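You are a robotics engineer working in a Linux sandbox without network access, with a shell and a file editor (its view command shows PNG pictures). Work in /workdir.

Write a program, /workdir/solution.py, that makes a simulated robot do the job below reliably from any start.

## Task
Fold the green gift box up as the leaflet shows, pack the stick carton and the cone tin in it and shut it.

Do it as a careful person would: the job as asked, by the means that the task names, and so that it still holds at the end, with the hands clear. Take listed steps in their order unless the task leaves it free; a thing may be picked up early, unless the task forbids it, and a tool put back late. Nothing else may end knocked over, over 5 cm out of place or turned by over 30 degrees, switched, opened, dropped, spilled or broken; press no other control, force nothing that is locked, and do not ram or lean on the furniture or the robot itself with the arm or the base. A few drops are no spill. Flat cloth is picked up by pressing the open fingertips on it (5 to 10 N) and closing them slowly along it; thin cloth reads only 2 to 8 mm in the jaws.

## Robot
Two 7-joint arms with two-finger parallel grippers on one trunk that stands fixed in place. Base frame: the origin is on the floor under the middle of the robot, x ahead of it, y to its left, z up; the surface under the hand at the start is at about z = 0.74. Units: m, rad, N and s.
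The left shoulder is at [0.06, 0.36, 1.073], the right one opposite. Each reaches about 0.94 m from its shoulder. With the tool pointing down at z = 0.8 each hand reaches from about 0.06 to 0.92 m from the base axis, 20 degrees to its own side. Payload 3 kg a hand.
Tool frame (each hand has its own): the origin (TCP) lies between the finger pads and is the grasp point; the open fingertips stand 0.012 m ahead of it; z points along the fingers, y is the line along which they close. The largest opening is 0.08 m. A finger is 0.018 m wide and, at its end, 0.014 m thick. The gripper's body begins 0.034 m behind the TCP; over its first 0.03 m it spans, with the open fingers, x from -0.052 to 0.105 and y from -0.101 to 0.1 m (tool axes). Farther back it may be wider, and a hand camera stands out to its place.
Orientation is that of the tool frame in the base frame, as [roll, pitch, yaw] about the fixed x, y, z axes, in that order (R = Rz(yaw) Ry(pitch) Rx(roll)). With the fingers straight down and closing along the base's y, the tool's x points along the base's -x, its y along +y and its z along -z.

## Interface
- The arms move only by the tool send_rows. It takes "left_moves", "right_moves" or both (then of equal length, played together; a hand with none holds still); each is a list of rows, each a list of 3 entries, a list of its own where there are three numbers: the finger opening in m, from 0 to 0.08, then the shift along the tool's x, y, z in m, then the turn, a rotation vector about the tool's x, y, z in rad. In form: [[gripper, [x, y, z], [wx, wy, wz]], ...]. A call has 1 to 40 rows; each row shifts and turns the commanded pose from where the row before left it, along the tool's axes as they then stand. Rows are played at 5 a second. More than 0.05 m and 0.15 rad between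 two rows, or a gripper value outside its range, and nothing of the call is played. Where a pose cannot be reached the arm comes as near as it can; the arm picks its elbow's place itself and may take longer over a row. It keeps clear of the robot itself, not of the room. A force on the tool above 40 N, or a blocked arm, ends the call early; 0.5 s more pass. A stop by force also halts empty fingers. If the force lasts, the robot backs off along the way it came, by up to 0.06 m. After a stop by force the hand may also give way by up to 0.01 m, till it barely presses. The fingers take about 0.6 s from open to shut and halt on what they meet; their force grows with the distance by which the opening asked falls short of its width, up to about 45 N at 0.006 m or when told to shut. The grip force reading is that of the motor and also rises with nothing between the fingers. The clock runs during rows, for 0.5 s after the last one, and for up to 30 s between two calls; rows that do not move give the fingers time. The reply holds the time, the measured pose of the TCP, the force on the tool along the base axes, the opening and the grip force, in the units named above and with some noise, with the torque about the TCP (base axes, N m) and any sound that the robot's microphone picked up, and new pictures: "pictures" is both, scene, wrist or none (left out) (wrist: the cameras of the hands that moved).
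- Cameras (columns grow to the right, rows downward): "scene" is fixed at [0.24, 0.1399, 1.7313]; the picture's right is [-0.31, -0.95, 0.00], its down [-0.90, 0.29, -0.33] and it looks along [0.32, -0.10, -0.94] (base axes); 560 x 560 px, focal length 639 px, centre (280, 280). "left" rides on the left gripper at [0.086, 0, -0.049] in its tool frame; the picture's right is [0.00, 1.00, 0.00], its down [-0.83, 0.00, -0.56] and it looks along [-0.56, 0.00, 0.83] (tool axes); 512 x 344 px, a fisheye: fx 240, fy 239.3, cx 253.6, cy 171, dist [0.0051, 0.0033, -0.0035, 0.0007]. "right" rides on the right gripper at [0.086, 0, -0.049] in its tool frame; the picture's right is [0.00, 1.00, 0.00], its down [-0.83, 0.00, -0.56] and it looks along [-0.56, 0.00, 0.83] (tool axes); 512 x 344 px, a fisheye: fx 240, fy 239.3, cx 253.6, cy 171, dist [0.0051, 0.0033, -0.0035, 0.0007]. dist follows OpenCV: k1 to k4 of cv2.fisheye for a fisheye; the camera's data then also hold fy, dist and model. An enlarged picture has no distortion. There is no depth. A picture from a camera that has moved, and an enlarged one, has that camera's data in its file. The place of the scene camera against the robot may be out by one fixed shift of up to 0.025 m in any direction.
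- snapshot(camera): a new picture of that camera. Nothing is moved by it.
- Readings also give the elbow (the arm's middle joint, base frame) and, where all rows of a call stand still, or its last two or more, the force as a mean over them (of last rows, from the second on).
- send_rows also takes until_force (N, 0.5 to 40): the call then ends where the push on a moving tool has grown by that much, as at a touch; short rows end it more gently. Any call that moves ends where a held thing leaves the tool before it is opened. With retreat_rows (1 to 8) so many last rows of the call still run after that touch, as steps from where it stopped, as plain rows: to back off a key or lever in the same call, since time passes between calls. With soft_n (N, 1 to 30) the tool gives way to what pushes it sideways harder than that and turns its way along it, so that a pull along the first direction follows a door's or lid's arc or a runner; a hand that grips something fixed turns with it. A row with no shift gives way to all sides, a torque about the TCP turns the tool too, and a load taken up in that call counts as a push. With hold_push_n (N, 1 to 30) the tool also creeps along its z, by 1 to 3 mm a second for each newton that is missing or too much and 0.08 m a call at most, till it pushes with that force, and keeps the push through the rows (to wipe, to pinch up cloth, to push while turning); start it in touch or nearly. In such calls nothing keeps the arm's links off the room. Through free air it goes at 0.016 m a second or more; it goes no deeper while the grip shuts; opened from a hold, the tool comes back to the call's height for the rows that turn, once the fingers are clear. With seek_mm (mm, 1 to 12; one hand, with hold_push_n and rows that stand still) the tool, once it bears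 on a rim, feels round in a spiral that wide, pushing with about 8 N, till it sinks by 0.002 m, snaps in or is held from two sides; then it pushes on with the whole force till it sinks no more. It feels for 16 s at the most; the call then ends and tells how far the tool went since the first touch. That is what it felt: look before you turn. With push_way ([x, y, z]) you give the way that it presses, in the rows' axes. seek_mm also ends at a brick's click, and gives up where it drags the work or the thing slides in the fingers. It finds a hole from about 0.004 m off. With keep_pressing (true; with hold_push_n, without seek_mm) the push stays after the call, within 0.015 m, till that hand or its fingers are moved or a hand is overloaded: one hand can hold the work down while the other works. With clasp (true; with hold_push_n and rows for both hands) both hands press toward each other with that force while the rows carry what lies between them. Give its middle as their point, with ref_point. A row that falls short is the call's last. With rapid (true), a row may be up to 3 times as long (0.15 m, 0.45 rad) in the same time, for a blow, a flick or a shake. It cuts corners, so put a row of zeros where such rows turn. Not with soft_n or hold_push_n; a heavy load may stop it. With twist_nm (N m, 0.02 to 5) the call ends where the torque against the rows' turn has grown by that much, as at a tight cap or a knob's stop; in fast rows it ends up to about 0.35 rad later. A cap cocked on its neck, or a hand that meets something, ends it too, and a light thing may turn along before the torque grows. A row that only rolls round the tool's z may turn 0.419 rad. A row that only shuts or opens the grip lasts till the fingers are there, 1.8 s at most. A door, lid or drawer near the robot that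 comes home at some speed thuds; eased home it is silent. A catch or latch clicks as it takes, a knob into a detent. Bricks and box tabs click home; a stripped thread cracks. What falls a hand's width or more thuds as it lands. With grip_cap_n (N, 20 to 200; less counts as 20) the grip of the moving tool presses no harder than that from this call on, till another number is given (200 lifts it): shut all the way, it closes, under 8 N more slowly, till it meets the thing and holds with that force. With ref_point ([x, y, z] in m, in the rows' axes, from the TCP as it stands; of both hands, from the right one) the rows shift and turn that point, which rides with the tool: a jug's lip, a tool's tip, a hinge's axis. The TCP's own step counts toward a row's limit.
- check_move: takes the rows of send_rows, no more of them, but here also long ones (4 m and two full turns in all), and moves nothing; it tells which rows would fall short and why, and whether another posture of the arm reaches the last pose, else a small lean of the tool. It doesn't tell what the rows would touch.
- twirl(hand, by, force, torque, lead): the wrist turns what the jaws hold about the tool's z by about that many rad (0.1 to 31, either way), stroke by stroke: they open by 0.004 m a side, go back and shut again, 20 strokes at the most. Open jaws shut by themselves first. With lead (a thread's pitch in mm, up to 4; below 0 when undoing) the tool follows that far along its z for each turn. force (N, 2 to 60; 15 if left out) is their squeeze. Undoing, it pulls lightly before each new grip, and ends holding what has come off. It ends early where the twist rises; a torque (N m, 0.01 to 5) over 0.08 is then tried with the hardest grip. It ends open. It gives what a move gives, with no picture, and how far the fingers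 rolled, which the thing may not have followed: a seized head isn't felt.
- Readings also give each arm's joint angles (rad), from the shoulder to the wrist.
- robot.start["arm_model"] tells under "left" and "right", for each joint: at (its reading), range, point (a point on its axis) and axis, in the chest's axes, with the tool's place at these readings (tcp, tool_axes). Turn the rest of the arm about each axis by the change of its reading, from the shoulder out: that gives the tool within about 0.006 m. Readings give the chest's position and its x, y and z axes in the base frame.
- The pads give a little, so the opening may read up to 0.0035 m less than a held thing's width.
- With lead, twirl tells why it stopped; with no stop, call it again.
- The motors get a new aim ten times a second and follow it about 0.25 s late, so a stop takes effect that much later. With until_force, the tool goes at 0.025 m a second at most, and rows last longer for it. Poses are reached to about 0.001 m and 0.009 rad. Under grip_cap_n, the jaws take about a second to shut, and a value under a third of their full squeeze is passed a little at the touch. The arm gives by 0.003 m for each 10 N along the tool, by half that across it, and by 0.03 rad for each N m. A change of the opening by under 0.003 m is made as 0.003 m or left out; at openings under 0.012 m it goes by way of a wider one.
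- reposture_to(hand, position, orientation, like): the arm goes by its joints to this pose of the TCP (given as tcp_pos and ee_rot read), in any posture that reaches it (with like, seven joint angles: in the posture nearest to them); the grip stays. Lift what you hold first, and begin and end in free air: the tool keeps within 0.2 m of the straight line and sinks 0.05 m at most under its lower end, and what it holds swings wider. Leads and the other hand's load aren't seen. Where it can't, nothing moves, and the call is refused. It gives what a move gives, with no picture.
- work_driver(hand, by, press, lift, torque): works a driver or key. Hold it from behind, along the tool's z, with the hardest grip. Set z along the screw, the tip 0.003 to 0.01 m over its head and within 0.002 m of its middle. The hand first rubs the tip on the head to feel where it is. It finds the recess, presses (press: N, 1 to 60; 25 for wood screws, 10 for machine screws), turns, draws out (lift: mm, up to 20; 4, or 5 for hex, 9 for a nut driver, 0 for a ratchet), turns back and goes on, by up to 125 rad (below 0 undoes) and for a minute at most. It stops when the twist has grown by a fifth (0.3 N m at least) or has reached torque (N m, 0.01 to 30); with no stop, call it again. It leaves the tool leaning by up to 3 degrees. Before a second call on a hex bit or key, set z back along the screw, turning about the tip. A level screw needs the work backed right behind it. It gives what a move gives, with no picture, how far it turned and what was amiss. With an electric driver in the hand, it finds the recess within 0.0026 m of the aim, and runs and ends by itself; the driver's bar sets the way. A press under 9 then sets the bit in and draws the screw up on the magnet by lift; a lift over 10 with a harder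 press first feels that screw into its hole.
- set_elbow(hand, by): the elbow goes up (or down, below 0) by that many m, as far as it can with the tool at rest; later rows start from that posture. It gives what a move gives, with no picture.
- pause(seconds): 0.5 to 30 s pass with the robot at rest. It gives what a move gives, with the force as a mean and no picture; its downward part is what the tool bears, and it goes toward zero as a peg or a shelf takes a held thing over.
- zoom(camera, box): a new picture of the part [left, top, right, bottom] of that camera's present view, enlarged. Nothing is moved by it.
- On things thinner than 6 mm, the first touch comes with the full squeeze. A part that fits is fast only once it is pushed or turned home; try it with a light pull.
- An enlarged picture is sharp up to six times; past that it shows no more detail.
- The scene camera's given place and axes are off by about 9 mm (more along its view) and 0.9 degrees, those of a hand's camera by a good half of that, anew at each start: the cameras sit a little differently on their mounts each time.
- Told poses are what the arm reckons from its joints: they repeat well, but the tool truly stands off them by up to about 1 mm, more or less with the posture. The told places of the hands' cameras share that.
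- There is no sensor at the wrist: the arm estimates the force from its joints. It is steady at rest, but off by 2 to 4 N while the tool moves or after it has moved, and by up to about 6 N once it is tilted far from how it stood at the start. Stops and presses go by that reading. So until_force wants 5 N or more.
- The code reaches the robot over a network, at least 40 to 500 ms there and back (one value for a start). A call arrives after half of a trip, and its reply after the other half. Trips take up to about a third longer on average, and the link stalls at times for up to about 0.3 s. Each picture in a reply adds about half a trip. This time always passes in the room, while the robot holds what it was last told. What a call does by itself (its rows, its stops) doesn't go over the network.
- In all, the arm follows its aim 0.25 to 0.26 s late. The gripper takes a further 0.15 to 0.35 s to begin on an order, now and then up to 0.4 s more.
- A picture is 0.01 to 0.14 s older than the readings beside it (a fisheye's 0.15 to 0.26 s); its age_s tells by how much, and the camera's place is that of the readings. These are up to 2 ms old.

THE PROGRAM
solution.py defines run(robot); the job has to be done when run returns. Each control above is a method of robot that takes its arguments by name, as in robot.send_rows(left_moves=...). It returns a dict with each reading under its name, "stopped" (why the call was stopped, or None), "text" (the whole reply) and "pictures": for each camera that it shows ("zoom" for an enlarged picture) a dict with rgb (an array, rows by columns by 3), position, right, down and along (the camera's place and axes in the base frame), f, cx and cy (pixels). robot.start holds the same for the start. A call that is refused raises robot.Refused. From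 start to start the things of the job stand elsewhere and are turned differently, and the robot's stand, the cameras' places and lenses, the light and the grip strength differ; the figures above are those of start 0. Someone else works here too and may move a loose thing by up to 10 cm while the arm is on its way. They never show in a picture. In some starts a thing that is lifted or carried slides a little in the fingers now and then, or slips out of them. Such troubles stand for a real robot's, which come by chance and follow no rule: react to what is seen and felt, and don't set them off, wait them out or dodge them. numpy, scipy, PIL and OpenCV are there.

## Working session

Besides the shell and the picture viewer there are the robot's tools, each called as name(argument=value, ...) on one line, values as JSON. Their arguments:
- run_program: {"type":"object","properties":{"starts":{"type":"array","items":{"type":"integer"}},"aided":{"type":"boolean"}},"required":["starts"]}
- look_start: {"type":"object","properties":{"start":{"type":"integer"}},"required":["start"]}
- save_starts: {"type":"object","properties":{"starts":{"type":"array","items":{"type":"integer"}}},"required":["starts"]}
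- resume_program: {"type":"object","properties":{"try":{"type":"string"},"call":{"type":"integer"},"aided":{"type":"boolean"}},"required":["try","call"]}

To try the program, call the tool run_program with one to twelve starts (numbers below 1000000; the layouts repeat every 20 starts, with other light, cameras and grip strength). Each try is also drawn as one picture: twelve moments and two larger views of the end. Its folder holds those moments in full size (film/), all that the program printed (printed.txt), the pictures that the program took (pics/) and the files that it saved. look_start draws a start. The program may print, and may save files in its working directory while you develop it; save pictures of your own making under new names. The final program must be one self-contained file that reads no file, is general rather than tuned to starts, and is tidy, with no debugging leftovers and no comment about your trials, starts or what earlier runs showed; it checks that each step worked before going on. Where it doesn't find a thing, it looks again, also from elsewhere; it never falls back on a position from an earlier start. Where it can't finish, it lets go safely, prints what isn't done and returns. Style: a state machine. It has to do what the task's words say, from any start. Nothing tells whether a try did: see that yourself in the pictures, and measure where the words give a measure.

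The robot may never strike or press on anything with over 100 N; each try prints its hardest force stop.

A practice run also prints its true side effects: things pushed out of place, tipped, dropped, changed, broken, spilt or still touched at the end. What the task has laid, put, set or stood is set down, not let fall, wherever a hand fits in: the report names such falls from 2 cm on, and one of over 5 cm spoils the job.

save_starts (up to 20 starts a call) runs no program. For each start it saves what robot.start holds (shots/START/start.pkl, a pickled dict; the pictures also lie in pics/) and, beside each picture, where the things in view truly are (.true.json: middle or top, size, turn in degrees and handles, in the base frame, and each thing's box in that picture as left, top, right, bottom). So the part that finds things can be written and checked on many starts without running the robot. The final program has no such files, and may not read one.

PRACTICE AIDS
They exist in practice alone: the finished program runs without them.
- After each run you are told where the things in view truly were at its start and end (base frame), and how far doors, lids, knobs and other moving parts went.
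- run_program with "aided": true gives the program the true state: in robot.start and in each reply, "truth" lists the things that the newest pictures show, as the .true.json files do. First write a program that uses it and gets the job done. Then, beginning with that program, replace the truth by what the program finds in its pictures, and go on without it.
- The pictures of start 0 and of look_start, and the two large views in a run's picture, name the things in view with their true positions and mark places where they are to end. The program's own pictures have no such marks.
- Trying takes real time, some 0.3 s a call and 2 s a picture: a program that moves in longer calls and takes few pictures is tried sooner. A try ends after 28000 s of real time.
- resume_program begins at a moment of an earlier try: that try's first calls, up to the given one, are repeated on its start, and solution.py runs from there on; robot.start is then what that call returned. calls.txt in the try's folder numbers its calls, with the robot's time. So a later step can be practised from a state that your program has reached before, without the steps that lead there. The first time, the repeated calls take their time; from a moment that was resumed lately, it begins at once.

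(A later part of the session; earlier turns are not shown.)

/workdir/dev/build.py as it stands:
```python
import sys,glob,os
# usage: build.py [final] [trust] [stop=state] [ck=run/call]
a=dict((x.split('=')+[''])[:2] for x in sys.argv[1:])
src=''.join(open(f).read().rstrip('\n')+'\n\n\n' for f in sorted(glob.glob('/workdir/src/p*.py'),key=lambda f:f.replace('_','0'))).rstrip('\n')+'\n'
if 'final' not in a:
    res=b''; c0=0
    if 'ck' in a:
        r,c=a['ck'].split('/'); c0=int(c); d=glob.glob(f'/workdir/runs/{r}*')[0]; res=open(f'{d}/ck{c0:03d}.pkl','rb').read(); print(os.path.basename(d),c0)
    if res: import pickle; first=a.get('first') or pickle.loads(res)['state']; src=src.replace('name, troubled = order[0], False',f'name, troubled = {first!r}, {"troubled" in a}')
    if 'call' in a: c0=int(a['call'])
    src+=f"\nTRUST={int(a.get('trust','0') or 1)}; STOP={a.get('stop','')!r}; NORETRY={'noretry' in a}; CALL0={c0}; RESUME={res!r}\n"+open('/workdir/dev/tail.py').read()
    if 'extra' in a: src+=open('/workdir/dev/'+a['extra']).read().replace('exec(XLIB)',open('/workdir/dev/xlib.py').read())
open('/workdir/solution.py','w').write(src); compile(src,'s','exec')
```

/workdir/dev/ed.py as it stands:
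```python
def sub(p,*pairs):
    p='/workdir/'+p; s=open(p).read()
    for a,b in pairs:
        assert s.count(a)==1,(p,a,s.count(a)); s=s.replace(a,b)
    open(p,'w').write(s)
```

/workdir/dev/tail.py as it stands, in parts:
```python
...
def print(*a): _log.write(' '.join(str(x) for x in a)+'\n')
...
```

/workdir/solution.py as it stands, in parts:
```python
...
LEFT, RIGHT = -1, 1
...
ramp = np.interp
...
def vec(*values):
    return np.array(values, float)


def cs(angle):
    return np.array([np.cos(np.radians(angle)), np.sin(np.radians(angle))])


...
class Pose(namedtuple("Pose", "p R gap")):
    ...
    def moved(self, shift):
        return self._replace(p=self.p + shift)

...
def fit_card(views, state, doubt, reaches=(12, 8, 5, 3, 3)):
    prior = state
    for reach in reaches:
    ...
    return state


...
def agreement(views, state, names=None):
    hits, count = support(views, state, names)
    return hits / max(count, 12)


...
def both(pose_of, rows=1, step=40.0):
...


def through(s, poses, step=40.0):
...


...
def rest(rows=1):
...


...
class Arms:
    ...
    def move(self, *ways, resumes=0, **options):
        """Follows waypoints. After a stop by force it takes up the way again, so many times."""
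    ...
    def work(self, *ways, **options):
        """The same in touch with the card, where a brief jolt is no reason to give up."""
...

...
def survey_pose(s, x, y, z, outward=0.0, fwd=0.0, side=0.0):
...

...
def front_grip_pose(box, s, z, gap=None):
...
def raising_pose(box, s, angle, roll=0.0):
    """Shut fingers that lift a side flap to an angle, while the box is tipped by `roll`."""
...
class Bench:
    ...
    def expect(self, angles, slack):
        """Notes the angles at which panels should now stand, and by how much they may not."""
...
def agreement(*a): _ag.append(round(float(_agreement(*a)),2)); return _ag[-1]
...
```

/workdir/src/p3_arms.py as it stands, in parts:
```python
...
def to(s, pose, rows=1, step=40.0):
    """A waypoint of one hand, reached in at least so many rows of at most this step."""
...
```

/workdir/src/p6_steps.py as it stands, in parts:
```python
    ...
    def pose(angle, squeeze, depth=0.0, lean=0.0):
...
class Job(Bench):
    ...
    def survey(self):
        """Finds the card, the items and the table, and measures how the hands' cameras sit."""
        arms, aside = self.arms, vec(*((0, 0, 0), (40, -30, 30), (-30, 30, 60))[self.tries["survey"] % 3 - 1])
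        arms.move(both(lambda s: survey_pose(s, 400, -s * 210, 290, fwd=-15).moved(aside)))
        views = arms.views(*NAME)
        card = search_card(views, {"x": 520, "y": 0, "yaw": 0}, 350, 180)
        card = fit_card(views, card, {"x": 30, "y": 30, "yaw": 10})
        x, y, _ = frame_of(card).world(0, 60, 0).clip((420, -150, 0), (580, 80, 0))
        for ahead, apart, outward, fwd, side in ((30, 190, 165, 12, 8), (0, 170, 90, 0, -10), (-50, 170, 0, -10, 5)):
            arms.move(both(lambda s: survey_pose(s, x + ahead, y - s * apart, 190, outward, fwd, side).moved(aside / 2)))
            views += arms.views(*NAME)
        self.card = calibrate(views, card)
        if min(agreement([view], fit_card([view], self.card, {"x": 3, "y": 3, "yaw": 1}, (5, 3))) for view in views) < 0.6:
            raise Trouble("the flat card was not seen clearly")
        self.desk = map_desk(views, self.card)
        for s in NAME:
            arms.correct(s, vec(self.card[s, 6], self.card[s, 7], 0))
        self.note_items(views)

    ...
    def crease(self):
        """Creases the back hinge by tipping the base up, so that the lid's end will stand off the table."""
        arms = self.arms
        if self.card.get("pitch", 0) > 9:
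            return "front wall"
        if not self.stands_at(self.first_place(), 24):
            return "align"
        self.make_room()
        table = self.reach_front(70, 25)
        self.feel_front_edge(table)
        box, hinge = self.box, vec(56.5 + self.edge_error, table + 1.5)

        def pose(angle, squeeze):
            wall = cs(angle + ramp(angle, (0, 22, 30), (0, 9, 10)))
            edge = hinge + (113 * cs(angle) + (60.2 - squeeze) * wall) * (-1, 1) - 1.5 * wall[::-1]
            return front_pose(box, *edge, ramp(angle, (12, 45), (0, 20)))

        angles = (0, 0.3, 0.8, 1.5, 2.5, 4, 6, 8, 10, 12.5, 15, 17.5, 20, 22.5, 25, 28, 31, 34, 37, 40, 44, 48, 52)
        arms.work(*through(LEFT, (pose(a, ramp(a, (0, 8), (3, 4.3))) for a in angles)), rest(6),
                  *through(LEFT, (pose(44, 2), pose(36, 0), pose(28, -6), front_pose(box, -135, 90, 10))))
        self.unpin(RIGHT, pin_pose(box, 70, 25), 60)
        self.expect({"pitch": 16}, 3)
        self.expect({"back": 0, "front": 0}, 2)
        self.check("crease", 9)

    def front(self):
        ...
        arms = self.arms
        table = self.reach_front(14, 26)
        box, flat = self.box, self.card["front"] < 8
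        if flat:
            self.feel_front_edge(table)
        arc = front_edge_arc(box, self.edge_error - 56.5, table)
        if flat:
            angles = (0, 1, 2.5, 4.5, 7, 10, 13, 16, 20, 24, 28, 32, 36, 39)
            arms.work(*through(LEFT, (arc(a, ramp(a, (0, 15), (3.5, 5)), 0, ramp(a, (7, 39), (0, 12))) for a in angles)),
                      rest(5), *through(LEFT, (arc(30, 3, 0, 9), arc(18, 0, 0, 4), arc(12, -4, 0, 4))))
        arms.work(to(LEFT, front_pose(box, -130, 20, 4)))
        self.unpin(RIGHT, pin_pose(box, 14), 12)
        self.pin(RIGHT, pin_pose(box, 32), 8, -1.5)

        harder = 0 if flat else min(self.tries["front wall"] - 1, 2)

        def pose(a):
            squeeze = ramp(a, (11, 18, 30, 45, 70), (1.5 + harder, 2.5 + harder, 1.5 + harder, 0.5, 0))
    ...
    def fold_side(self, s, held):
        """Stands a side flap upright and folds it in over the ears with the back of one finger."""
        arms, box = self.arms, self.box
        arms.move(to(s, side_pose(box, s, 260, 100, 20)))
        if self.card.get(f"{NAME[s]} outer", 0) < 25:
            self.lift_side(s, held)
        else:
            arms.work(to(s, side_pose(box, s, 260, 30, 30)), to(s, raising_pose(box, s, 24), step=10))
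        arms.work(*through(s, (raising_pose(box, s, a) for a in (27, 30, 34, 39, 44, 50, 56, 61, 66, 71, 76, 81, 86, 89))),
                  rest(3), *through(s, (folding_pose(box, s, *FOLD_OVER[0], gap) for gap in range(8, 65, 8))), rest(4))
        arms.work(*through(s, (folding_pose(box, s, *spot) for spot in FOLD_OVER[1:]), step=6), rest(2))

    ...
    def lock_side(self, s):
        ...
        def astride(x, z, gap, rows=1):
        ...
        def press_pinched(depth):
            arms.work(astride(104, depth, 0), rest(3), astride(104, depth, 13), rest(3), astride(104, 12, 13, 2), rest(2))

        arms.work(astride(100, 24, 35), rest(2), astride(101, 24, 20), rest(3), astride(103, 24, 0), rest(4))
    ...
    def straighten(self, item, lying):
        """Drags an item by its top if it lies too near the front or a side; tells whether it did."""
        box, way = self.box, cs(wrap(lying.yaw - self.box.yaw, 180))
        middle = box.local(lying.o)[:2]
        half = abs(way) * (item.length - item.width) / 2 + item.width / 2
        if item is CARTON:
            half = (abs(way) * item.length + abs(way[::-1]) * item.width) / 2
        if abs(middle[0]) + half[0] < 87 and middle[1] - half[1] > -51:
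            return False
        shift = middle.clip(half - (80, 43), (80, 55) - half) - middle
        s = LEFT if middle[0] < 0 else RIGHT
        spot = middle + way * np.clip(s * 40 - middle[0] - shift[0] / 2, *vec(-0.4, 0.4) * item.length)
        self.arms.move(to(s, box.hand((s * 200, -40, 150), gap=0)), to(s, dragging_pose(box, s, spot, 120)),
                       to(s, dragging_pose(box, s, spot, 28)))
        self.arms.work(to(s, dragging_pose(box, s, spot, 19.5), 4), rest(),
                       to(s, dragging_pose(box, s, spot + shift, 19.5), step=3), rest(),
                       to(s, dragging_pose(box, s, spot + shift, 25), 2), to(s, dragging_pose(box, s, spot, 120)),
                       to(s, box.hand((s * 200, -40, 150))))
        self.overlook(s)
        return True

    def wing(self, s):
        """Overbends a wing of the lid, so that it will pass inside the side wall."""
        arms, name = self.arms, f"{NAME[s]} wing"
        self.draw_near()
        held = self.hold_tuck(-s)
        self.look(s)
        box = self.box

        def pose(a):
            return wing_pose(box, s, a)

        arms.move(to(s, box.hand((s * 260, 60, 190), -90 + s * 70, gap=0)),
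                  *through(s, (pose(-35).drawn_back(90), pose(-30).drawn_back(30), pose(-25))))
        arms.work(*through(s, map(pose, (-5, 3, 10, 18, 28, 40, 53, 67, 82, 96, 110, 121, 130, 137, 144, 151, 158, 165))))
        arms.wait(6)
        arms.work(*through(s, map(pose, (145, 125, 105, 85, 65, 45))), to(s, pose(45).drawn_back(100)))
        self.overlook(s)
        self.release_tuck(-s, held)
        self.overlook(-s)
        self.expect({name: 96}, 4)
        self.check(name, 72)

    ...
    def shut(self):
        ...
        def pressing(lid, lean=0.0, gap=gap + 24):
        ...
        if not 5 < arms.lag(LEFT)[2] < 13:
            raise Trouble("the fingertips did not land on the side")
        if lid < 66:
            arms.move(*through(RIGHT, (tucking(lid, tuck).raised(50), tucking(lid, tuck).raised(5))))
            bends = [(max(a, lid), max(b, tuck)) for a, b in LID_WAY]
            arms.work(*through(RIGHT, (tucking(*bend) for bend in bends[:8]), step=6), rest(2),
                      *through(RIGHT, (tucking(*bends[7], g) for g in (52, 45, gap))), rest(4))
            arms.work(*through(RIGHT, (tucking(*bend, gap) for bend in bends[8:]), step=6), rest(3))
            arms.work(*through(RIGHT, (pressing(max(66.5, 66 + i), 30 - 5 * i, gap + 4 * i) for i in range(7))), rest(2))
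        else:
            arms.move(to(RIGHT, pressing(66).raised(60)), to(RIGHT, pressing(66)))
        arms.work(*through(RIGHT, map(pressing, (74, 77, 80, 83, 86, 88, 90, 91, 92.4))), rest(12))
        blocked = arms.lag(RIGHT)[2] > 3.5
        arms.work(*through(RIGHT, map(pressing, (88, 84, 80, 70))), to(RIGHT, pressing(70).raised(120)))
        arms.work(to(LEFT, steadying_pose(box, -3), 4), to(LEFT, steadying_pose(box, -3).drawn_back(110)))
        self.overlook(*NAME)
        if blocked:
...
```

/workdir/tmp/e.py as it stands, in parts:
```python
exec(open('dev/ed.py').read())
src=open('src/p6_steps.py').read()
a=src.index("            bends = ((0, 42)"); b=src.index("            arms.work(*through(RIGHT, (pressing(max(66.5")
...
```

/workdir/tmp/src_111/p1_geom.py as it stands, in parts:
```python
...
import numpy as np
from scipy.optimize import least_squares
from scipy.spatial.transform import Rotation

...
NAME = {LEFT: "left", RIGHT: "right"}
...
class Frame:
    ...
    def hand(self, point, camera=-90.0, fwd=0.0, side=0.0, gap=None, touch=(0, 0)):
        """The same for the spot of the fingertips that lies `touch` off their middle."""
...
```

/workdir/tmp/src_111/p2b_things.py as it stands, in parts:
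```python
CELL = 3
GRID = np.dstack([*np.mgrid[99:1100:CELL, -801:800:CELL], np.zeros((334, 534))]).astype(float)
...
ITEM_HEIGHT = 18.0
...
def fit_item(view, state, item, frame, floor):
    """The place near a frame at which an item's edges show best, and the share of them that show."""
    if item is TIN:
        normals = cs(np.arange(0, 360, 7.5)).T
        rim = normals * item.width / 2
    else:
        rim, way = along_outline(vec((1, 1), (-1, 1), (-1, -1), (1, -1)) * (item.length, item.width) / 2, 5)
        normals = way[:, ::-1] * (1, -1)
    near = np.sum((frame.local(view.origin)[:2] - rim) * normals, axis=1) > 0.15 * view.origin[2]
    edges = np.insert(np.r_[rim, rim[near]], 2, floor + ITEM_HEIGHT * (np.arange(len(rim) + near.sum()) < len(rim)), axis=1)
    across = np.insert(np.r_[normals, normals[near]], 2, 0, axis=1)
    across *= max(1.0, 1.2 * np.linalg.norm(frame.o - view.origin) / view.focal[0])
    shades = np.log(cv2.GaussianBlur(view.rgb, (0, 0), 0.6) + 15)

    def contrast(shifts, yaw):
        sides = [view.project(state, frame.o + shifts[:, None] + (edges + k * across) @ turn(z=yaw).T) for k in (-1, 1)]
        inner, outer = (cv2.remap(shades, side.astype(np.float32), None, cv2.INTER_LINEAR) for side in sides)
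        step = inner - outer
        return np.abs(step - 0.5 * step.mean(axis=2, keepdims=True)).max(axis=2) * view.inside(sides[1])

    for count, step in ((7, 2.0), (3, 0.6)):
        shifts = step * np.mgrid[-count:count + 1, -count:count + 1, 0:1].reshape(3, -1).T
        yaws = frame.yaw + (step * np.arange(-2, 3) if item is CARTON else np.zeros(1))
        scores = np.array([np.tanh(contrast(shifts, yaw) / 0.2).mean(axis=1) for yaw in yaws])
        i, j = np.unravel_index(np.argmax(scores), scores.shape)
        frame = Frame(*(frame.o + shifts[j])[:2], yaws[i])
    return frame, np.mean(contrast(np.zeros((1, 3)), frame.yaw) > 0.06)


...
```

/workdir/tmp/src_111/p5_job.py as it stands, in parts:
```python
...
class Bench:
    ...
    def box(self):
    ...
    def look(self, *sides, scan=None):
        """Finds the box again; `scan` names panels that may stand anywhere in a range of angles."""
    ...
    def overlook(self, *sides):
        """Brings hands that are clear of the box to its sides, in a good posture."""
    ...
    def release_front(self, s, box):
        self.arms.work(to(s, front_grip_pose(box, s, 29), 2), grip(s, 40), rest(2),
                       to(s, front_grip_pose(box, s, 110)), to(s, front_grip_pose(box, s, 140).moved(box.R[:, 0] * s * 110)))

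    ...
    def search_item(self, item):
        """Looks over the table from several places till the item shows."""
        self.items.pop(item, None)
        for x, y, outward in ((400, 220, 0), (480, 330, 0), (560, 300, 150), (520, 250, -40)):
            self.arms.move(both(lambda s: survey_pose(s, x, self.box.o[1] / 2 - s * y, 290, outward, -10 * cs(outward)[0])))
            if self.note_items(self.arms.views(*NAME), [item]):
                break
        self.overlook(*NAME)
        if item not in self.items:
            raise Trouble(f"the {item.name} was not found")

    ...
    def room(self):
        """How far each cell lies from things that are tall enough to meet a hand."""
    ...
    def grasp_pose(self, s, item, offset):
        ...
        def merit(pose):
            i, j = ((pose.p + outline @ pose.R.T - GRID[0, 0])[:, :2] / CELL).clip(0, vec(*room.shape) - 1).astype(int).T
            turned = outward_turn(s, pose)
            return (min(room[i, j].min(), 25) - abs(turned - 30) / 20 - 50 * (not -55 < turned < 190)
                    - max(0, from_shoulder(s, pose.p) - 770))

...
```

```bash
cd /workdir && python3 - <<'E'
exec(open('dev/ed.py').read())
sub('src/p6_steps.py',("if abs(middle[0]) + half[0] < 87 and","if abs(middle[0]) + half[0] < 91 and"),
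("""                       to(s, box.hand((s * 200, -40, 150))))
        self.overlook(s)
        return True""","""                       to(s, box.hand((s * 200, -40, 150))))
        self.overlook(s)
        self.look(*NAME)
        return True"""))
E
sed -n 105,213p src/p1_geom.py; cat src/p2_vision.py; sed -n 108,158p src/p2b_things.py
```

```text
# ---------------------------------------------------------------- the card

Panel = namedtuple("Panel", "parent hinge outward corners")
CARD = 3.0
SLOT = (-240, -120)


def _mirror(corners, sx, sy=1):
    return [(sx * x, sy * y) for x, y in corners]


def _symmetric(corners, sx, sy):
    return corners + _mirror(corners, sx, sy)[::-1]


def _panels():
    ear = [(105, 59.5), (153.5, 59.5), (157, 63), (157, 99.5), (132, 113.3), (105, 115)]
    wing = [(97, 120), (110.8, 122.4), (123, 129.7), (133, 140), (141.3, 151.7), (149.8, 165.5),
            (149, 201.5), (97, 220)]
    tuck = [(92.4, 227.5), (92.4, 257.6), (90.6, 266.8), (85.4, 274.6), (77.6, 279.8), (68.4, 281.6)]
    front = [(105, -56.5), (105, -116.7), (10.5, -116.7), (7.4, -109.3), (2, -106.4)]
    panels = {
        "base": Panel(None, (0, 56.5), (0, -1), _symmetric([(108.2, -56.5), (108.2, 56.5)], -1, 1)),
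        "front": Panel("base", (0, -56.5), (0, -1), _symmetric(front, -1, 1)),
        "back": Panel("base", (0, 56.5), (0, 1), _symmetric([(105, 56.5), (105, 117.7)], -1, 1)),
        "lid": Panel("back", (0, 117.7), (0, 1), _symmetric([(97, 117.7), (97, 227.5)], -1, 1)),
        "tuck": Panel("lid", (0, 227.5), (0, 1), _symmetric(tuck, -1, 1)),
    }
    for s, side in NAME.items():
        for name, parent, x, corners in (
                ("front ear", "front", 105, _mirror(ear, 1, -1)),
                ("back ear", "back", 105, ear),
                ("wing", "lid", 97, wing),
                ("outer", "base", 108.2, _symmetric([(108.2, 57.8), (169.4, 57.8)], 1, -1)),
                ("top", f"{side} outer", 169.4, _symmetric([(169.4, 55), (176.1, 55)], 1, -1)),
                ("inner", f"{side} top", 176.1, _symmetric([(176.1, 53.8), (234.5, 50.7)], 1, -1))):
            panels[f"{side} {name}"] = Panel(parent, (s * x, 0), (s, 0), _mirror(corners, s))
    for name, panel in panels.items():
        corners = np.array(panel.corners, np.float32)
        if cv2.contourArea(corners, oriented=True) < 0:
            corners = corners[::-1]
        panels[name] = panel._replace(corners=corners.astype(float))
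    return panels


PANELS = _panels()


def _panel_map():
    """Which panel lies at each square millimetre of the flat card."""
    image = np.full((410, 480), -1, np.int32)
    for i, panel in enumerate(PANELS.values()):
        cv2.fillPoly(image, [np.round(16 * (panel.corners - SLOT)).astype(np.int32)], i, shift=4)
    return image


PANEL_MAP = _panel_map()


def panel_at(xy):
    ij = np.round(np.nan_to_num(xy - SLOT, nan=-1)).clip(0, (479, 409)).astype(int)
    return PANEL_MAP[ij[:, 1], ij[:, 0]]


def _samples():
    """Points on the panels' outlines and on their faces, each with its panel's number."""
    edges = []
    for i, panel in enumerate(PANELS.values()):
        xy, way = along_outline(panel.corners, 5.0)
        out = np.c_[way[:, 1], -way[:, 0]]
        neighbour = panel_at(xy + 1.5 * out)
        kin = [j for j, (name, other) in enumerate(PANELS.items())
               if name == panel.parent or other.parent == list(PANELS)[i]]
        edges.append(np.c_[np.full(len(xy), i), xy, out, ~np.isin(neighbour, kin)])
    edges = np.vstack(edges)
    grid = np.mgrid[-228:229:19, -108:280:19].reshape(2, -1).T.astype(float)
    grid = grid[panel_at(grid) >= 0]
    return edges[:, 0].astype(int), edges[:, 1:3], edges[:, 3:5], edges[:, 5] > 0, panel_at(grid), grid


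EDGE_PANEL, EDGE_XY, EDGE_OUT, EDGE_CUT, FACE_PANEL, FACE_XY = _samples()


def frame_of(state):
    return Frame(state["x"], state["y"], state["yaw"])


def arrange(state):
    """Rotations and shifts that take each panel of the flat card to its place in the world.

    A state holds the box's x, y and yaw, the angle of each panel that is folded, and the
    pitch by which the base has tipped up about its back hinge.
    """
    placed = {None: (turn(z=state["yaw"]), vec(state["x"], state["y"], 0))}
    pitch = state.get("pitch", 0.0)
    angles = {**state, "base": pitch, "back": state.get("back", 0.0) + pitch}
    for name, panel in PANELS.items():
        R, t = placed[panel.parent]
        angle, hinge = angles.get(name, 0.0), vec(*panel.hinge, CARD / 2)
        fold = turn(angle * panel.outward[1], -angle * panel.outward[0])
        placed[name] = R @ fold, R @ (hinge - fold @ hinge) + t
    return tuple(np.array([placed[name][i] for name in PANELS]) for i in (0, 1))


def place(arranged, panels, points):
    return np.einsum("nij,nj->ni", arranged[0][panels], points) + arranged[1][panels]


# ---------------------------------------------------------------- seeing

def hand_blocks(gap):
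    """Blocks that cover a hand, as low and high corners in its tool axes."""
    h = gap / 2
    blocks = [((-23, -104, -160), (23, 104, -31)), ((-55, -55, -290), (55, 55, -43))]
    for y0, y1, z0, z1 in ((h - 2, h + 17, -10, 14), (h, h + 28, -34, -6)):
        blocks += [((-13, y0, z0), (13, y1, z1)), ((-13, -y1, z0), (13, -y0, z1))]
    return np.array(blocks, float)


class View:
    """One picture, with its camera and the hands as they stood."""

    def __init__(self, picture, side, hands):
        self.side, self.hands = side, hands
        self.rgb = picture["rgb"].astype(np.float32)
        self.origin = 1000 * np.asarray(picture["position"], float) - TABLE
        axes = np.column_stack([picture[k] for k in ("right", "down", "along")])
        self.axes = Rotation.from_matrix(axes).as_matrix()
        self.focal = vec(picture["f"], picture.get("fy", picture["f"]))
        self.centre = vec(picture["cx"], picture["cy"])
        self.dist = picture["dist"] if picture.get("model") == "fisheye" else None
        r, g, b = cv2.split(cv2.GaussianBlur(self.rgb, (0, 0), 0.7))
        self.lit = np.maximum(np.maximum(r, g), b) > 14
        self.greenness = (g - np.maximum(r, b)) / (g + 12)
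        self.green = g - 0.75 * r - 0.25 * b

    def camera(self, state):
        """The camera's place and axes, with the errors of its mount and of its arm taken out."""
        error = vec(*(state.get((self.side, i), 0.0) for i in range(9)))
        return self.origin + self.axes @ error[:3] + error[6:], self.axes @ turn(*error[3:6])

    def _bend(self, theta):
        if self.dist is None:
            return np.tan(np.minimum(theta, 1.5))
        return theta * (1 + sum(k * theta ** (2 * i + 2) for i, k in enumerate(self.dist)))

    def project(self, state, points):
        origin, axes = self.camera(state)
        q = (points - origin) @ axes
        off_axis = np.hypot(q[..., 0], q[..., 1]) + 1e-9
        scale = self._bend(np.arctan2(off_axis, q[..., 2])) / off_axis
        return self.centre + self.focal * q[..., :2] * scale[..., None]

    def rays(self, state, pixels):
        m = (pixels - self.centre) / self.focal
        radius = np.hypot(m[:, 0], m[:, 1]) + 1e-9
        table = np.linspace(0, 1.5, 600)
        theta = ramp(radius, self._bend(table), table)
        return np.c_[m * (np.sin(theta) / radius)[:, None], np.cos(theta)] @ self.camera(state)[1].T

    def inside(self, pixels, margin=3):
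        ok = ((pixels >= margin) & (pixels <= vec(*self.rgb.shape[1::-1]) - 1 - margin)).all(axis=-1)
        if self.dist is not None:
            ok &= np.linalg.norm((pixels - self.centre) / self.focal, axis=-1) < 1.04
        return ok

    def hidden(self, state, points):
        """Which points lie behind a hand."""
        origin, hidden = self.camera(state)[0], np.zeros(len(points), bool)
        for hand in self.hands.values():
            start, way = (origin - hand.p) @ hand.R, (points - origin) @ hand.R + 1e-9
            for block in hand_blocks(hand.gap):
                t = (block[:, None, :] - start) / way
                enter, leave = t.min(axis=0).max(axis=1), t.max(axis=0).min(axis=1)
                hidden |= (enter < leave) & (enter < 1) & (leave > 0)
        return hidden

    def sample(self, image, pixels):
        flat = pixels.reshape(-1, pixels.shape[-2], 2).astype(np.float32)
        return cv2.remap(image, flat, None, cv2.INTER_LINEAR).reshape(pixels.shape[:-1])

    def evidence(self, state):
        """An image with +1 for green card, -1 for anything else and 0 where nothing is known."""
        h, w = self.lit.shape
        pixels = np.mgrid[0:w:4, 0:h:4].T.reshape(-1, 2) + 1.5
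        far = self.camera(state)[0] + 900 * self.rays(state, pixels)
        known = (self.inside(pixels, 0) & ~self.hidden(state, far)).reshape(-(-h // 4), -1)
        known = cv2.resize(known.astype(np.float32), (w, h), interpolation=cv2.INTER_NEAREST)
        return np.where(self.greenness > GREEN, 1, -1).astype(np.float32) * known * self.lit


GREEN = 0.10


def card_distance(arranged, origin, rays):
    """How far each ray runs before it meets a face of the card."""
    nearest = np.full(len(rays), np.inf)
    for i, (R, t) in enumerate(zip(*arranged)):
        start, way = (origin - t) @ R, rays @ R
        reach = ((CARD if start[2] > CARD / 2 else 0) - start[2]) / (way[:, 2] + 1e-12)
        hit = (reach > 0) & (panel_at(start[:2] + reach[:, None] * way[:, :2]) == i)
        nearest = np.where(hit, np.minimum(nearest, reach), nearest)
    return nearest


Matches = namedtuple("Matches", "panels points pixels normals weights found")


def match_edges(view, state, reach):
    """Pairs the card's edges that should show in a view with the nearest end of the green."""
    arranged, origin = arrange(state), view.camera(state)[0]
    upper = np.einsum("ni,ni->n", origin - arranged[1], arranged[0][:, :, 2]) > CARD / 2
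    height = np.where(upper[EDGE_PANEL], CARD, 0.0)
    points, outward = np.c_[EDGE_XY, height], np.c_[EDGE_OUT, 0 * height]

    def pixels_of(shift):
        return view.project(state, place(arranged, EDGE_PANEL, points + shift))

    world, pixels = place(arranged, EDGE_PANEL, points), pixels_of(0)
    way = pixels_of(np.cross(outward, (0, 0, 1))) - pixels
    normals = unit(np.c_[way[:, 1], -way[:, 0]] + 1e-9)
    spread = np.sum((pixels - pixels_of(-10 * outward)) * normals, axis=1)
    normals *= np.sign(spread)[:, None]
    cut_face = np.sum((pixels_of(np.outer(CARD - 2 * height, (0, 0, 1))) - pixels) * normals, axis=1)
    distance = np.linalg.norm(world - origin, axis=1)
    usable = view.inside(pixels) & (abs(spread) > 2.0) & ~view.hidden(state, world)
    usable &= card_distance(arranged, origin, unit(world - origin)) > distance - 5
    beyond = np.minimum(*(card_distance(arranged, origin, view.rays(state, pixels + k * normals)) for k in (1.5, 4.0)))
    usable &= np.isinf(beyond) | (EDGE_CUT & (cut_face > 1.8) & (beyond > distance + 20))
    pixels, normals = pixels[usable], normals[usable]
    if not len(pixels):
        return Matches(EDGE_PANEL[usable], points[usable], pixels, normals, np.zeros(0), np.zeros(0, bool))

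    offsets = np.arange(-reach - 2, reach + 2.1, 0.5)
    line = pixels[:, None, :] + offsets[None, :, None] * normals[:, None, :]
    green, greenness = view.sample(view.green, line), view.sample(view.greenness, line)
    drop = green[:, 2:-6] - green[:, 6:-2]
    ends = (greenness[:, :-8] > GREEN) & (np.minimum(greenness[:, 6:-2], greenness[:, 8:]) < GREEN)
    ends &= view.inside(line[:, 8:], 1) & (drop > 1.5)
    ends[:, 1:-1] &= (drop[:, 1:-1] >= drop[:, :-2]) & (drop[:, 1:-1] >= drop[:, 2:])
    ends[:, [0, -1]] = False
    best = np.argmax(ends * drop / (1 + (2 * offsets[4:-4] / reach) ** 2), axis=1).clip(1, drop.shape[1] - 2)
    before, peak, after = (drop[np.arange(len(best)), best + k] for k in (-1, 0, 1))
    offset = offsets[4:-4][best] + (0.25 * (before - after) / (before - 2 * peak + after - 1e-6)).clip(-0.5, 0.5)
    blur = np.where(EDGE_CUT, 0.4, 1.2)[usable] * view.focal[0] / distance[usable]
    return Matches(EDGE_PANEL[usable], points[usable], pixels + offset[:, None] * normals, normals,
                   1 / np.hypot(0.5, blur), ends.any(axis=1))


def misfit(view, state, arranged, matches):
    seen = view.project(state, place(arranged, matches.panels, matches.points))
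    return np.sum((seen - matches.pixels) * matches.normals, axis=1) * matches.weights


def adjust(views, matches, state, prior, doubt, tolerance):
    """Moves the entries of the state named in `doubt` to suit the matched edges.

    `doubt` tells how far each may lie from the prior; misfits beyond the tolerance count little.
    """
    matches = [Matches(*(column[m.found] for column in m)) for m in matches]
    spread = vec(*doubt.values())
    x, expected = (vec(*(source.get(k, 0.0) for k in doubt)) for source in (state, prior))

    def errors(values):
        trial = {**state, **dict(zip(doubt, values))}
        arranged = arrange(trial)
        return np.concatenate([misfit(v, trial, arranged, m) for v, m in zip(views, matches)])

    for _ in range(2):
        error = errors(x)
        slope = np.array([errors(x + step) - error for step in 0.01 * np.eye(len(x))]).T / 0.01
        weight = 0.15 / (1 + (error / tolerance) ** 2) ** 2
        normal = slope.T @ (weight[:, None] * slope) + np.diag(spread ** -2)
        x = x - np.linalg.solve(normal, slope.T @ (weight * error) + (x - expected) / spread ** 2)
    return {**state, **dict(zip(doubt, x))}


def fit_card(views, state, doubt, reaches=(12, 8, 5, 3, 3)):
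    prior = state
    for reach in reaches:
        state = adjust(views, [match_edges(view, state, reach) for view in views], state, prior, doubt, 0.6 * reach)
    return state


def camera_doubt(sides, mount, arm=0.0):
    """How far cameras may be off: by shifts and turns on their mounts, and by shifts of their arms."""
    spreads = [mount] * 3 + [0.12 * mount] * 3 + [arm, arm, arm / 3]
    return {(s, i): spread for s in sides for i, spread in enumerate(spreads) if spread}


def calibrate(views, state):
    """Finds the flat card and the errors of the cameras' mounts from views taken all round it."""
    matches = []
    for view in views:
        own = fit_card([view], state, camera_doubt([view.side], 15), (16, 12, 9, 6, 4, 3))
        matches.append(match_edges(view, own, 3))
    doubt, prior = {"x": 50, "y": 50, "yaw": 20, **camera_doubt(NAME, 5, 1)}, {k: state[k] for k in ("x", "y", "yaw")}
    for tolerance in (100, 10, 4):
        state = adjust(views, matches, state, prior, doubt, tolerance)
    return state


def support(views, state, names=None):
    """How many edge points of these panels are seen where the state has them, and of how many."""
    numbers = [i for i, name in enumerate(PANELS) if names is None or name in names]
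    arranged, hits, count = arrange(state), 0, 0
    for view in views:
        matches = match_edges(view, state, 3)
        mine = np.isin(matches.panels, numbers)
        hits += np.sum(mine & matches.found & (abs(misfit(view, state, arranged, matches)) < 2.2))
        count += np.sum(mine)
    return hits, count


def agreement(views, state, names=None):
    hits, count = support(views, state, names)
    return hits / max(count, 12)


def search_card(views, state, span, yaw_span):
    """The place within reach of the state's at which the card covers the most green."""
    shape = place(arrange({**state, "x": 0, "y": 0, "yaw": 0}), FACE_PANEL, np.c_[FACE_XY, 0 * FACE_PANEL + 1.5])
    evidence = [cv2.blur(view.evidence(state), (5, 5)) for view in views]
    step, yaw_step = span / 14, min(7.5, yaw_span / 3)
    for count, yaw_count in ((14, round(yaw_span / yaw_step)), (4, 3), (4, 3)):
        spots = step * np.mgrid[-count:count + 1, -count:count + 1, 0:1].reshape(3, -1).T
        spots += (state["x"], state["y"], 0)
        yaws = state["yaw"] + yaw_step * np.arange(-yaw_count, yaw_count + 1)
        scores = [sum(view.sample(image, view.project(state, spots[:, None] + shape @ turn(z=yaw).T)).sum(axis=1)
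                      for view, image in zip(views, evidence)) for yaw in yaws]
        i, j = np.unravel_index(np.argmax(scores), np.shape(scores))
        state = {**state, "x": spots[j, 0], "y": spots[j, 1], "yaw": wrap(yaws[i])}
        step, yaw_step = step / 3, yaw_step / 2.5
    return state


def sight_lines(view, state):
    """A grid of rays towards the box, each with +1 where it meets green and -1 where it meets anything else."""
    evidence, origin = view.evidence(state)[2::4, 2::4], view.camera(state)[0]
    rays = view.rays(state, 4.0 * np.argwhere(evidence)[:, ::-1] + 2)
    near = np.linalg.norm(np.cross(frame_of(state).world(0, 40, 60) - origin, rays), axis=1) < 270
    return origin, rays[near], evidence[evidence != 0][near]


FOLLOWERS = {
    "front": ((20, 60), {"left front ear": (0, -33), "right front ear": (0, -33)}),
    "lid": ((0, 60, 75), {"tuck": (45, 60, 90)})}


def scan_fold(views, state, name, low, high):
    """The state with the angle, within a range, at which a panel's edges are borne out best.

    Some panels tell by their angle how far their followers are folded. For the lid, whose edges are
    easily taken for those of the walls, the green that it covers counts as well.
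    """
    knots, followers = FOLLOWERS.get(name, ((), {}))
    lines = [sight_lines(view, state) for view in views if name == "lid"]
    carried = [name]
    for other, panel in PANELS.items():
        if panel.parent in carried or name == "pitch":
            carried.append(other)

    def folded(angle):
        return {**state, name: angle, **{other: ramp(angle, knots, angles) for other, angles in followers.items()}}

    def score(trial):
        hits, count = support(views, trial, carried)
        covered = sum(green[np.isfinite(card_distance(arrange(trial), origin, rays))].sum()
                      for origin, rays, green in lines)
        return hits - 0.4 * count + 0.6 * covered

    return max(state, *map(folded, np.arange(low, high + 1, 3.0 if len(carried) == 1 else 2.0)), key=score)


def follow_card(views, state, slack, scan):
    """The card's state in new views, also where the card has been pushed meanwhile."""
    wobble = camera_doubt([view.side for view in views], 0.7, 0.7)
    doubt = {"x": 8, "y": 8, "yaw": 3, **slack, **wobble}
    best, to_beat, trial = None, 0.6, state
    for attempt in range(3 if scan else 2):
        if attempt:
            folds = {name: angle for name, angle in trial.items() if name in PANELS and attempt > 1}
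            trial = search_card(views, {**state, **folds}, 140, 45)
        if scan:
            trial = fit_card(views, trial, doubt, (10, 6, 4))
            for name, (low, high) in scan.items():
                trial = scan_fold(views, trial, name, low, high)
        trial = fit_card(views, trial, doubt)
        share = agreement(views, trial)
        if share > to_beat:
            best, to_beat = trial, share + 0.08
        if to_beat > 0.88:
            break
    if not best:
        raise Trouble("the box was not seen clearly")
    return {**best, **{key: state[key] for key in wobble}}


        centre, size, yaw = cv2.minAreaRect(GRID[labels == label][:, :2].astype(np.float32))
        frame = Frame(*centre, wrap(yaw + 90 * (size[1] > size[0]), 180))
        distance = np.linalg.norm(frame.o - view.origin)
        excess = vec(max(size), min(size)) - (item.length, item.width)
        if excess.max() < 15 + ITEM_HEIGHT * distance / view.origin[2]:
            fitted, share = fit_item(view, state, item, frame, floor)
            whole = share > 0.8 and excess.min() > -20
            return Sighting(fitted if whole else frame, whole, distance)
    return None


def best_sighting(views, state, item, region, floor=0.0):
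    sightings = [s for s in (sight_item(v, state, item, region, floor) for v in views) if s]
    return min(sightings, key=lambda s: (not s.whole, s.distance), default=None)


def map_desk(views, state):
    """The table's front edge and right end, the leaflet's foot and middle, and the bare wood."""
    seen, wood, pale = np.zeros((3, *GRID.shape[:2]))
    for view in views:
        image, shown = top_view(view, state, 0)
        warm = colour_shares(image, shown)[0]
        r, g, b = cv2.split(image)
        plain = shown & ((g - np.maximum(r, b)) / (g + 12) < GREEN / 2)
        seen += shown
        wood += plain & (warm > -0.14)
        pale += plain & (warm < -0.18)
    card = grown(under_card(frame_of(state)), 12)
    bare, other = (wood > 0.5 * seen) & ~card, (pale > 0.5 * seen) & ~card
    xs, ys = GRID[:, 0, 0], GRID[0, :, 1]

    def step_up(mask, span, columns, depth):
        """The x within a span at which a mask sets in most clearly, and how clearly."""
        rows = mask[:, columns].sum(axis=1)
        rise = [rows[i:i + depth].mean() - rows[i - depth:i].mean() if span[0] < x < span[1] else 0
                for i, x in enumerate(xs)]
        return xs[np.argmax(rise)], max(rise) * CELL

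    edge, width = step_up(1.0 * bare - other, (140, 480), abs(ys) < 450, 6)
    if width < 250:
        raise Trouble("the table's edge was not seen")
    foot, width = step_up(1.0 * other - bare, (edge + 350, min(edge + 580, 1050)), abs(ys) < 380, 4)
    strip = other[(xs > foot) & (xs < foot + 15)].any(axis=0) & (abs(ys) < 420)
    if width < 200 or not strip.any():
        raise Trouble("the leaflet was not seen")
    middle, depth = np.mean(np.percentile(ys[strip], (2, 98))), (xs > edge + 20) & (xs < foot)
    beyond = (other[depth].sum(axis=0) > np.maximum(2 * bare[depth].sum(axis=0), 15)) & (ys < middle - 450)
    bare = grown(grown(bare | card, 9), -9)
    return Desk(edge, ys[beyond].max() if beyond.any() else middle - 600, foot, middle, bare)
```

```bash
cd /workdir && python3 - <<'E'
exec(open('dev/ed.py').read())
sub('src/p1_geom.py',("from scipy.optimize import least_squares\n",""))
sub('src/p6_steps.py',("""        if self.card.get("pitch", 0) > 9:
            return "front wall"
""","""        if self.card.get("pitch", 0) > 9:
            self.expect({"back": 0, "front": 0}, 2)
            return "front wall"
"""))
E
python3 dev/build.py final && python3 - <<'E'
import ast,re
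s=open('/workdir/solution.py').read(); t=ast.parse(s)
names=set()
for n in ast.walk(t):
    if isinstance(n,(ast.FunctionDef,ast.ClassDef)): names.add(n.name)
    if isinstance(n,ast.Name) and isinstance(n.ctx,ast.Store): names.add(n.id)
    if isinstance(n,ast.arg): names.add(n.arg)
    if isinstance(n,ast.alias): names.add(n.asname or n.name)
    if isinstance(n,ast.Attribute) and isinstance(n.ctx,ast.Store): names.add(n.attr)
print('once:',[n for n in names if len(re.findall(r'\b%s\b'%n,s))<2])
# unused locals
for f in ast.walk(t):
    if isinstance(f,ast.FunctionDef):
        st={n.id for n in ast.walk(f) if isinstance(n,ast.Name) and isinstance(n.ctx,ast.Store)}|{a.arg for a in f.args.args}
        ld={n.id for n in ast.walk(f) if isinstance(n,ast.Name) and isinstance(n.ctx,ast.Load)}
        if st-ld-{'_','self'}: print('unused',f.name,st-ld)
for i,l in enumerate(s.split('\n'),1):
    if len(l)>120: print(i,len(l),l.strip()[:70])
print(len(s.split('\n')))
E
grep -n "least_squares" dev/tail.py dev/build.py
```

```text
once: ['run']
580 124 edges = np.insert(np.r_[rim, rim[near]], 2, floor + ITEM_HEIGHT * (np.
1113 125 to(s, front_grip_pose(box, s, 110)), to(s, front_grip_pose(box, s, 140
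1152 124 self.arms.move(both(lambda s: survey_pose(s, x, self.box.o[1] / 2 - s 
1182 121 i, j = ((pose.p + outline @ pose.R.T - GRID[0, 0])[:, :2] / CELL).clip
1306 121 arms.move(both(lambda s: survey_pose(s, x + ahead, y - s * apart, 190,
1309 123 if min(agreement([view], fit_card([view], self.card, {"x": 3, "y": 3, 
1449 121 arms.work(*through(LEFT, (arc(a, ramp(a, (0, 15), (3.5, 5)), 0, ramp(a
1568 123 arms.work(*through(s, (raising_pose(box, s, a) for a in (27, 30, 34, 3
1596 122 arms.work(astride(104, depth, 0), rest(3), astride(104, depth, 13), re
1720 122 arms.work(*through(s, map(pose, (-5, 3, 10, 18, 28, 40, 53, 67, 82, 96
1778 121 arms.work(*through(RIGHT, (pressing(max(66.5, 66 + i), 30 - 5 * i, gap
1832
```

```bash
cd /workdir && python3 - <<'E'
exec(open('dev/ed.py').read())
sub('src/p2b_things.py',("""    edges = np.insert(np.r_[rim, rim[near]], 2, floor + ITEM_HEIGHT * (np.arange(len(rim) + near.sum()) < len(rim)), axis=1)
""","""    edges = np.r_[np.insert(rim, 2, floor + ITEM_HEIGHT, axis=1), np.insert(rim[near], 2, floor, axis=1)]
"""))
sub('src/p5_job.py',("""                       to(s, front_grip_pose(box, s, 110)), to(s, front_grip_pose(box, s, 140).moved(box.R[:, 0] * s * 110)))""",
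"""                       to(s, front_grip_pose(box, s, 110)),
                       to(s, front_grip_pose(box, s, 140).moved(box.R[:, 0] * s * 110)))"""),
("""            self.arms.move(both(lambda s: survey_pose(s, x, self.box.o[1] / 2 - s * y, 290, outward, -10 * cs(outward)[0])))""",
"""            middle, fwd = self.box.o[1] / 2, -10 * cs(outward)[0]
            self.arms.move(both(lambda s: survey_pose(s, x, middle - s * y, 290, outward, fwd)))"""),
("""            i, j = ((pose.p + outline @ pose.R.T - GRID[0, 0])[:, :2] / CELL).clip(0, vec(*room.shape) - 1).astype(int).T
""","""            cells = (pose.p + outline @ pose.R.T - GRID[0, 0])[:, :2] / CELL
            i, j = cells.clip(0, vec(*room.shape) - 1).astype(int).T
"""))
sub('src/p6_steps.py',("""            arms.move(both(lambda s: survey_pose(s, x + ahead, y - s * apart, 190, outward, fwd, side).moved(aside / 2)))
""","""            arms.move({s: survey_pose(s, x + ahead, y - s * apart, 190, outward, fwd, side).moved(aside / 2)
                       for s in NAME})
"""),
("""        if min(agreement([view], fit_card([view], self.card, {"x": 3, "y": 3, "yaw": 1}, (5, 3))) for view in views) < 0.6:
""","""        doubt = {"x": 3, "y": 3, "yaw": 1}
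        if min(agreement([view], fit_card([view], self.card, doubt, (5, 3))) for view in views) < 0.6:
"""),
("""            arms.work(*through(LEFT, (arc(a, ramp(a, (0, 15), (3.5, 5)), 0, ramp(a, (7, 39), (0, 12))) for a in angles)),
                      rest(5), *through""","""            rising = (arc(a, ramp(a, (0, 15), (3.5, 5)), 0, ramp(a, (7, 39), (0, 12))) for a in angles)
            arms.work(*through(LEFT, rising), rest(5),
                      *through"""),
("""        arms.work(*through(s, (raising_pose(box, s, a) for a in (27, 30, 34, 39, 44, 50, 56, 61, 66, 71, 76, 81, 86, 89))),
                  rest(3), *through""","""        angles = (27, 30, 34, 39, 44, 50, 56, 61, 66, 71, 76, 81, 86, 89)
        arms.work(*through(s, (raising_pose(box, s, a) for a in angles)), rest(3),
                  *through"""),
("""            arms.work(astride(104, depth, 0), rest(3), astride(104, depth, 13), rest(3), astride(104, 12, 13, 2), rest(2))""",
"""            arms.work(astride(104, depth, 0), rest(3), astride(104, depth, 13), rest(3),
                      astride(104, 12, 13, 2), rest(2))"""),
("""        arms.work(*through(s, map(pose, (-5, 3, 10, 18, 28, 40, 53, 67, 82, 96, 110, 121, 130, 137, 144, 151, 158, 165))))""",
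"""        angles = (-5, 3, 10, 18, 28, 40, 53, 67, 82, 96, 110, 121, 130, 137, 144, 151, 158, 165)
        arms.work(*through(s, map(pose, angles)))"""),
("""            arms.work(*through(RIGHT, (pressing(max(66.5, 66 + i), 30 - 5 * i, gap + 4 * i) for i in range(7))), rest(2))""",
"""            righting = (pressing(max(66.5, 66 + i), 30 - 5 * i, gap + 4 * i) for i in range(7))
            arms.work(*through(RIGHT, righting), rest(2))"""))
E
export OMP_NUM_THREADS=1; python3 dev/dry.py 2 11 | cut -c1-600; python3 dev/build.py final && awk 'length>120' solution.py | wc -l; python3 dev/build.py trust && python3 -m py_compile solution.py && echo built
```

```text
2 568s crease/reach_front l:j3=0.9; crease/crease near=170; front wall/reach_front near=184; front wall/touch_table near=183; front wall/front near=174; front wall/front near=150; front wall/front near=156; back wall/back l:j3=-1.1; right ears/hold_front l:j4=2.96; right ears/ears r:j3=1.1; right ears/overlook r:j3=0.9; left ears/ears l:j4=2.94; carton/pack_carton l:j4=2.95; carton/put l:j3=1.0; right wing/wing r:j5=2.2; tuck flap/tuck l:dq=0.6,l:j4=2.94,l:j3=2.4; tuck flap/pinch l:j3=2.4; tuck flap/tuck l:j3=2.4; tuck flap/tuck r:j5=2.6; tuck flap/tuck r:j5=2.6; tuck flap/tuck l:dq=0.6,l:j4=2
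11 557s crease/crease near=153; front wall/pin near=185; front wall/reach_front near=187; front wall/reach_front near=181; front wall/touch_table near=181; front wall/front near=172; front wall/front near=148; front wall/front near=154; front wall/unpin near=178; right ears/ears r:j3=1.1; right ears/overlook r:j3=1.0; left ears/ears l:j4=2.94; carton/put l:j3=1.0; right wing/wing r:j5=2.2; tuck flap/tuck l:dq=0.6,l:j4=2.95,l:j3=2.3; tuck flap/pinch l:j3=2.3; tuck flap/tuck l:j3=2.4; tuck flap/tuck r:j5=2.6; tuck flap/tuck r:j5=2.6; tuck flap/tuck l:dq=0.6,l:j4=2.94,l:j3=1.2; tuck flap/overlook
0
built
```

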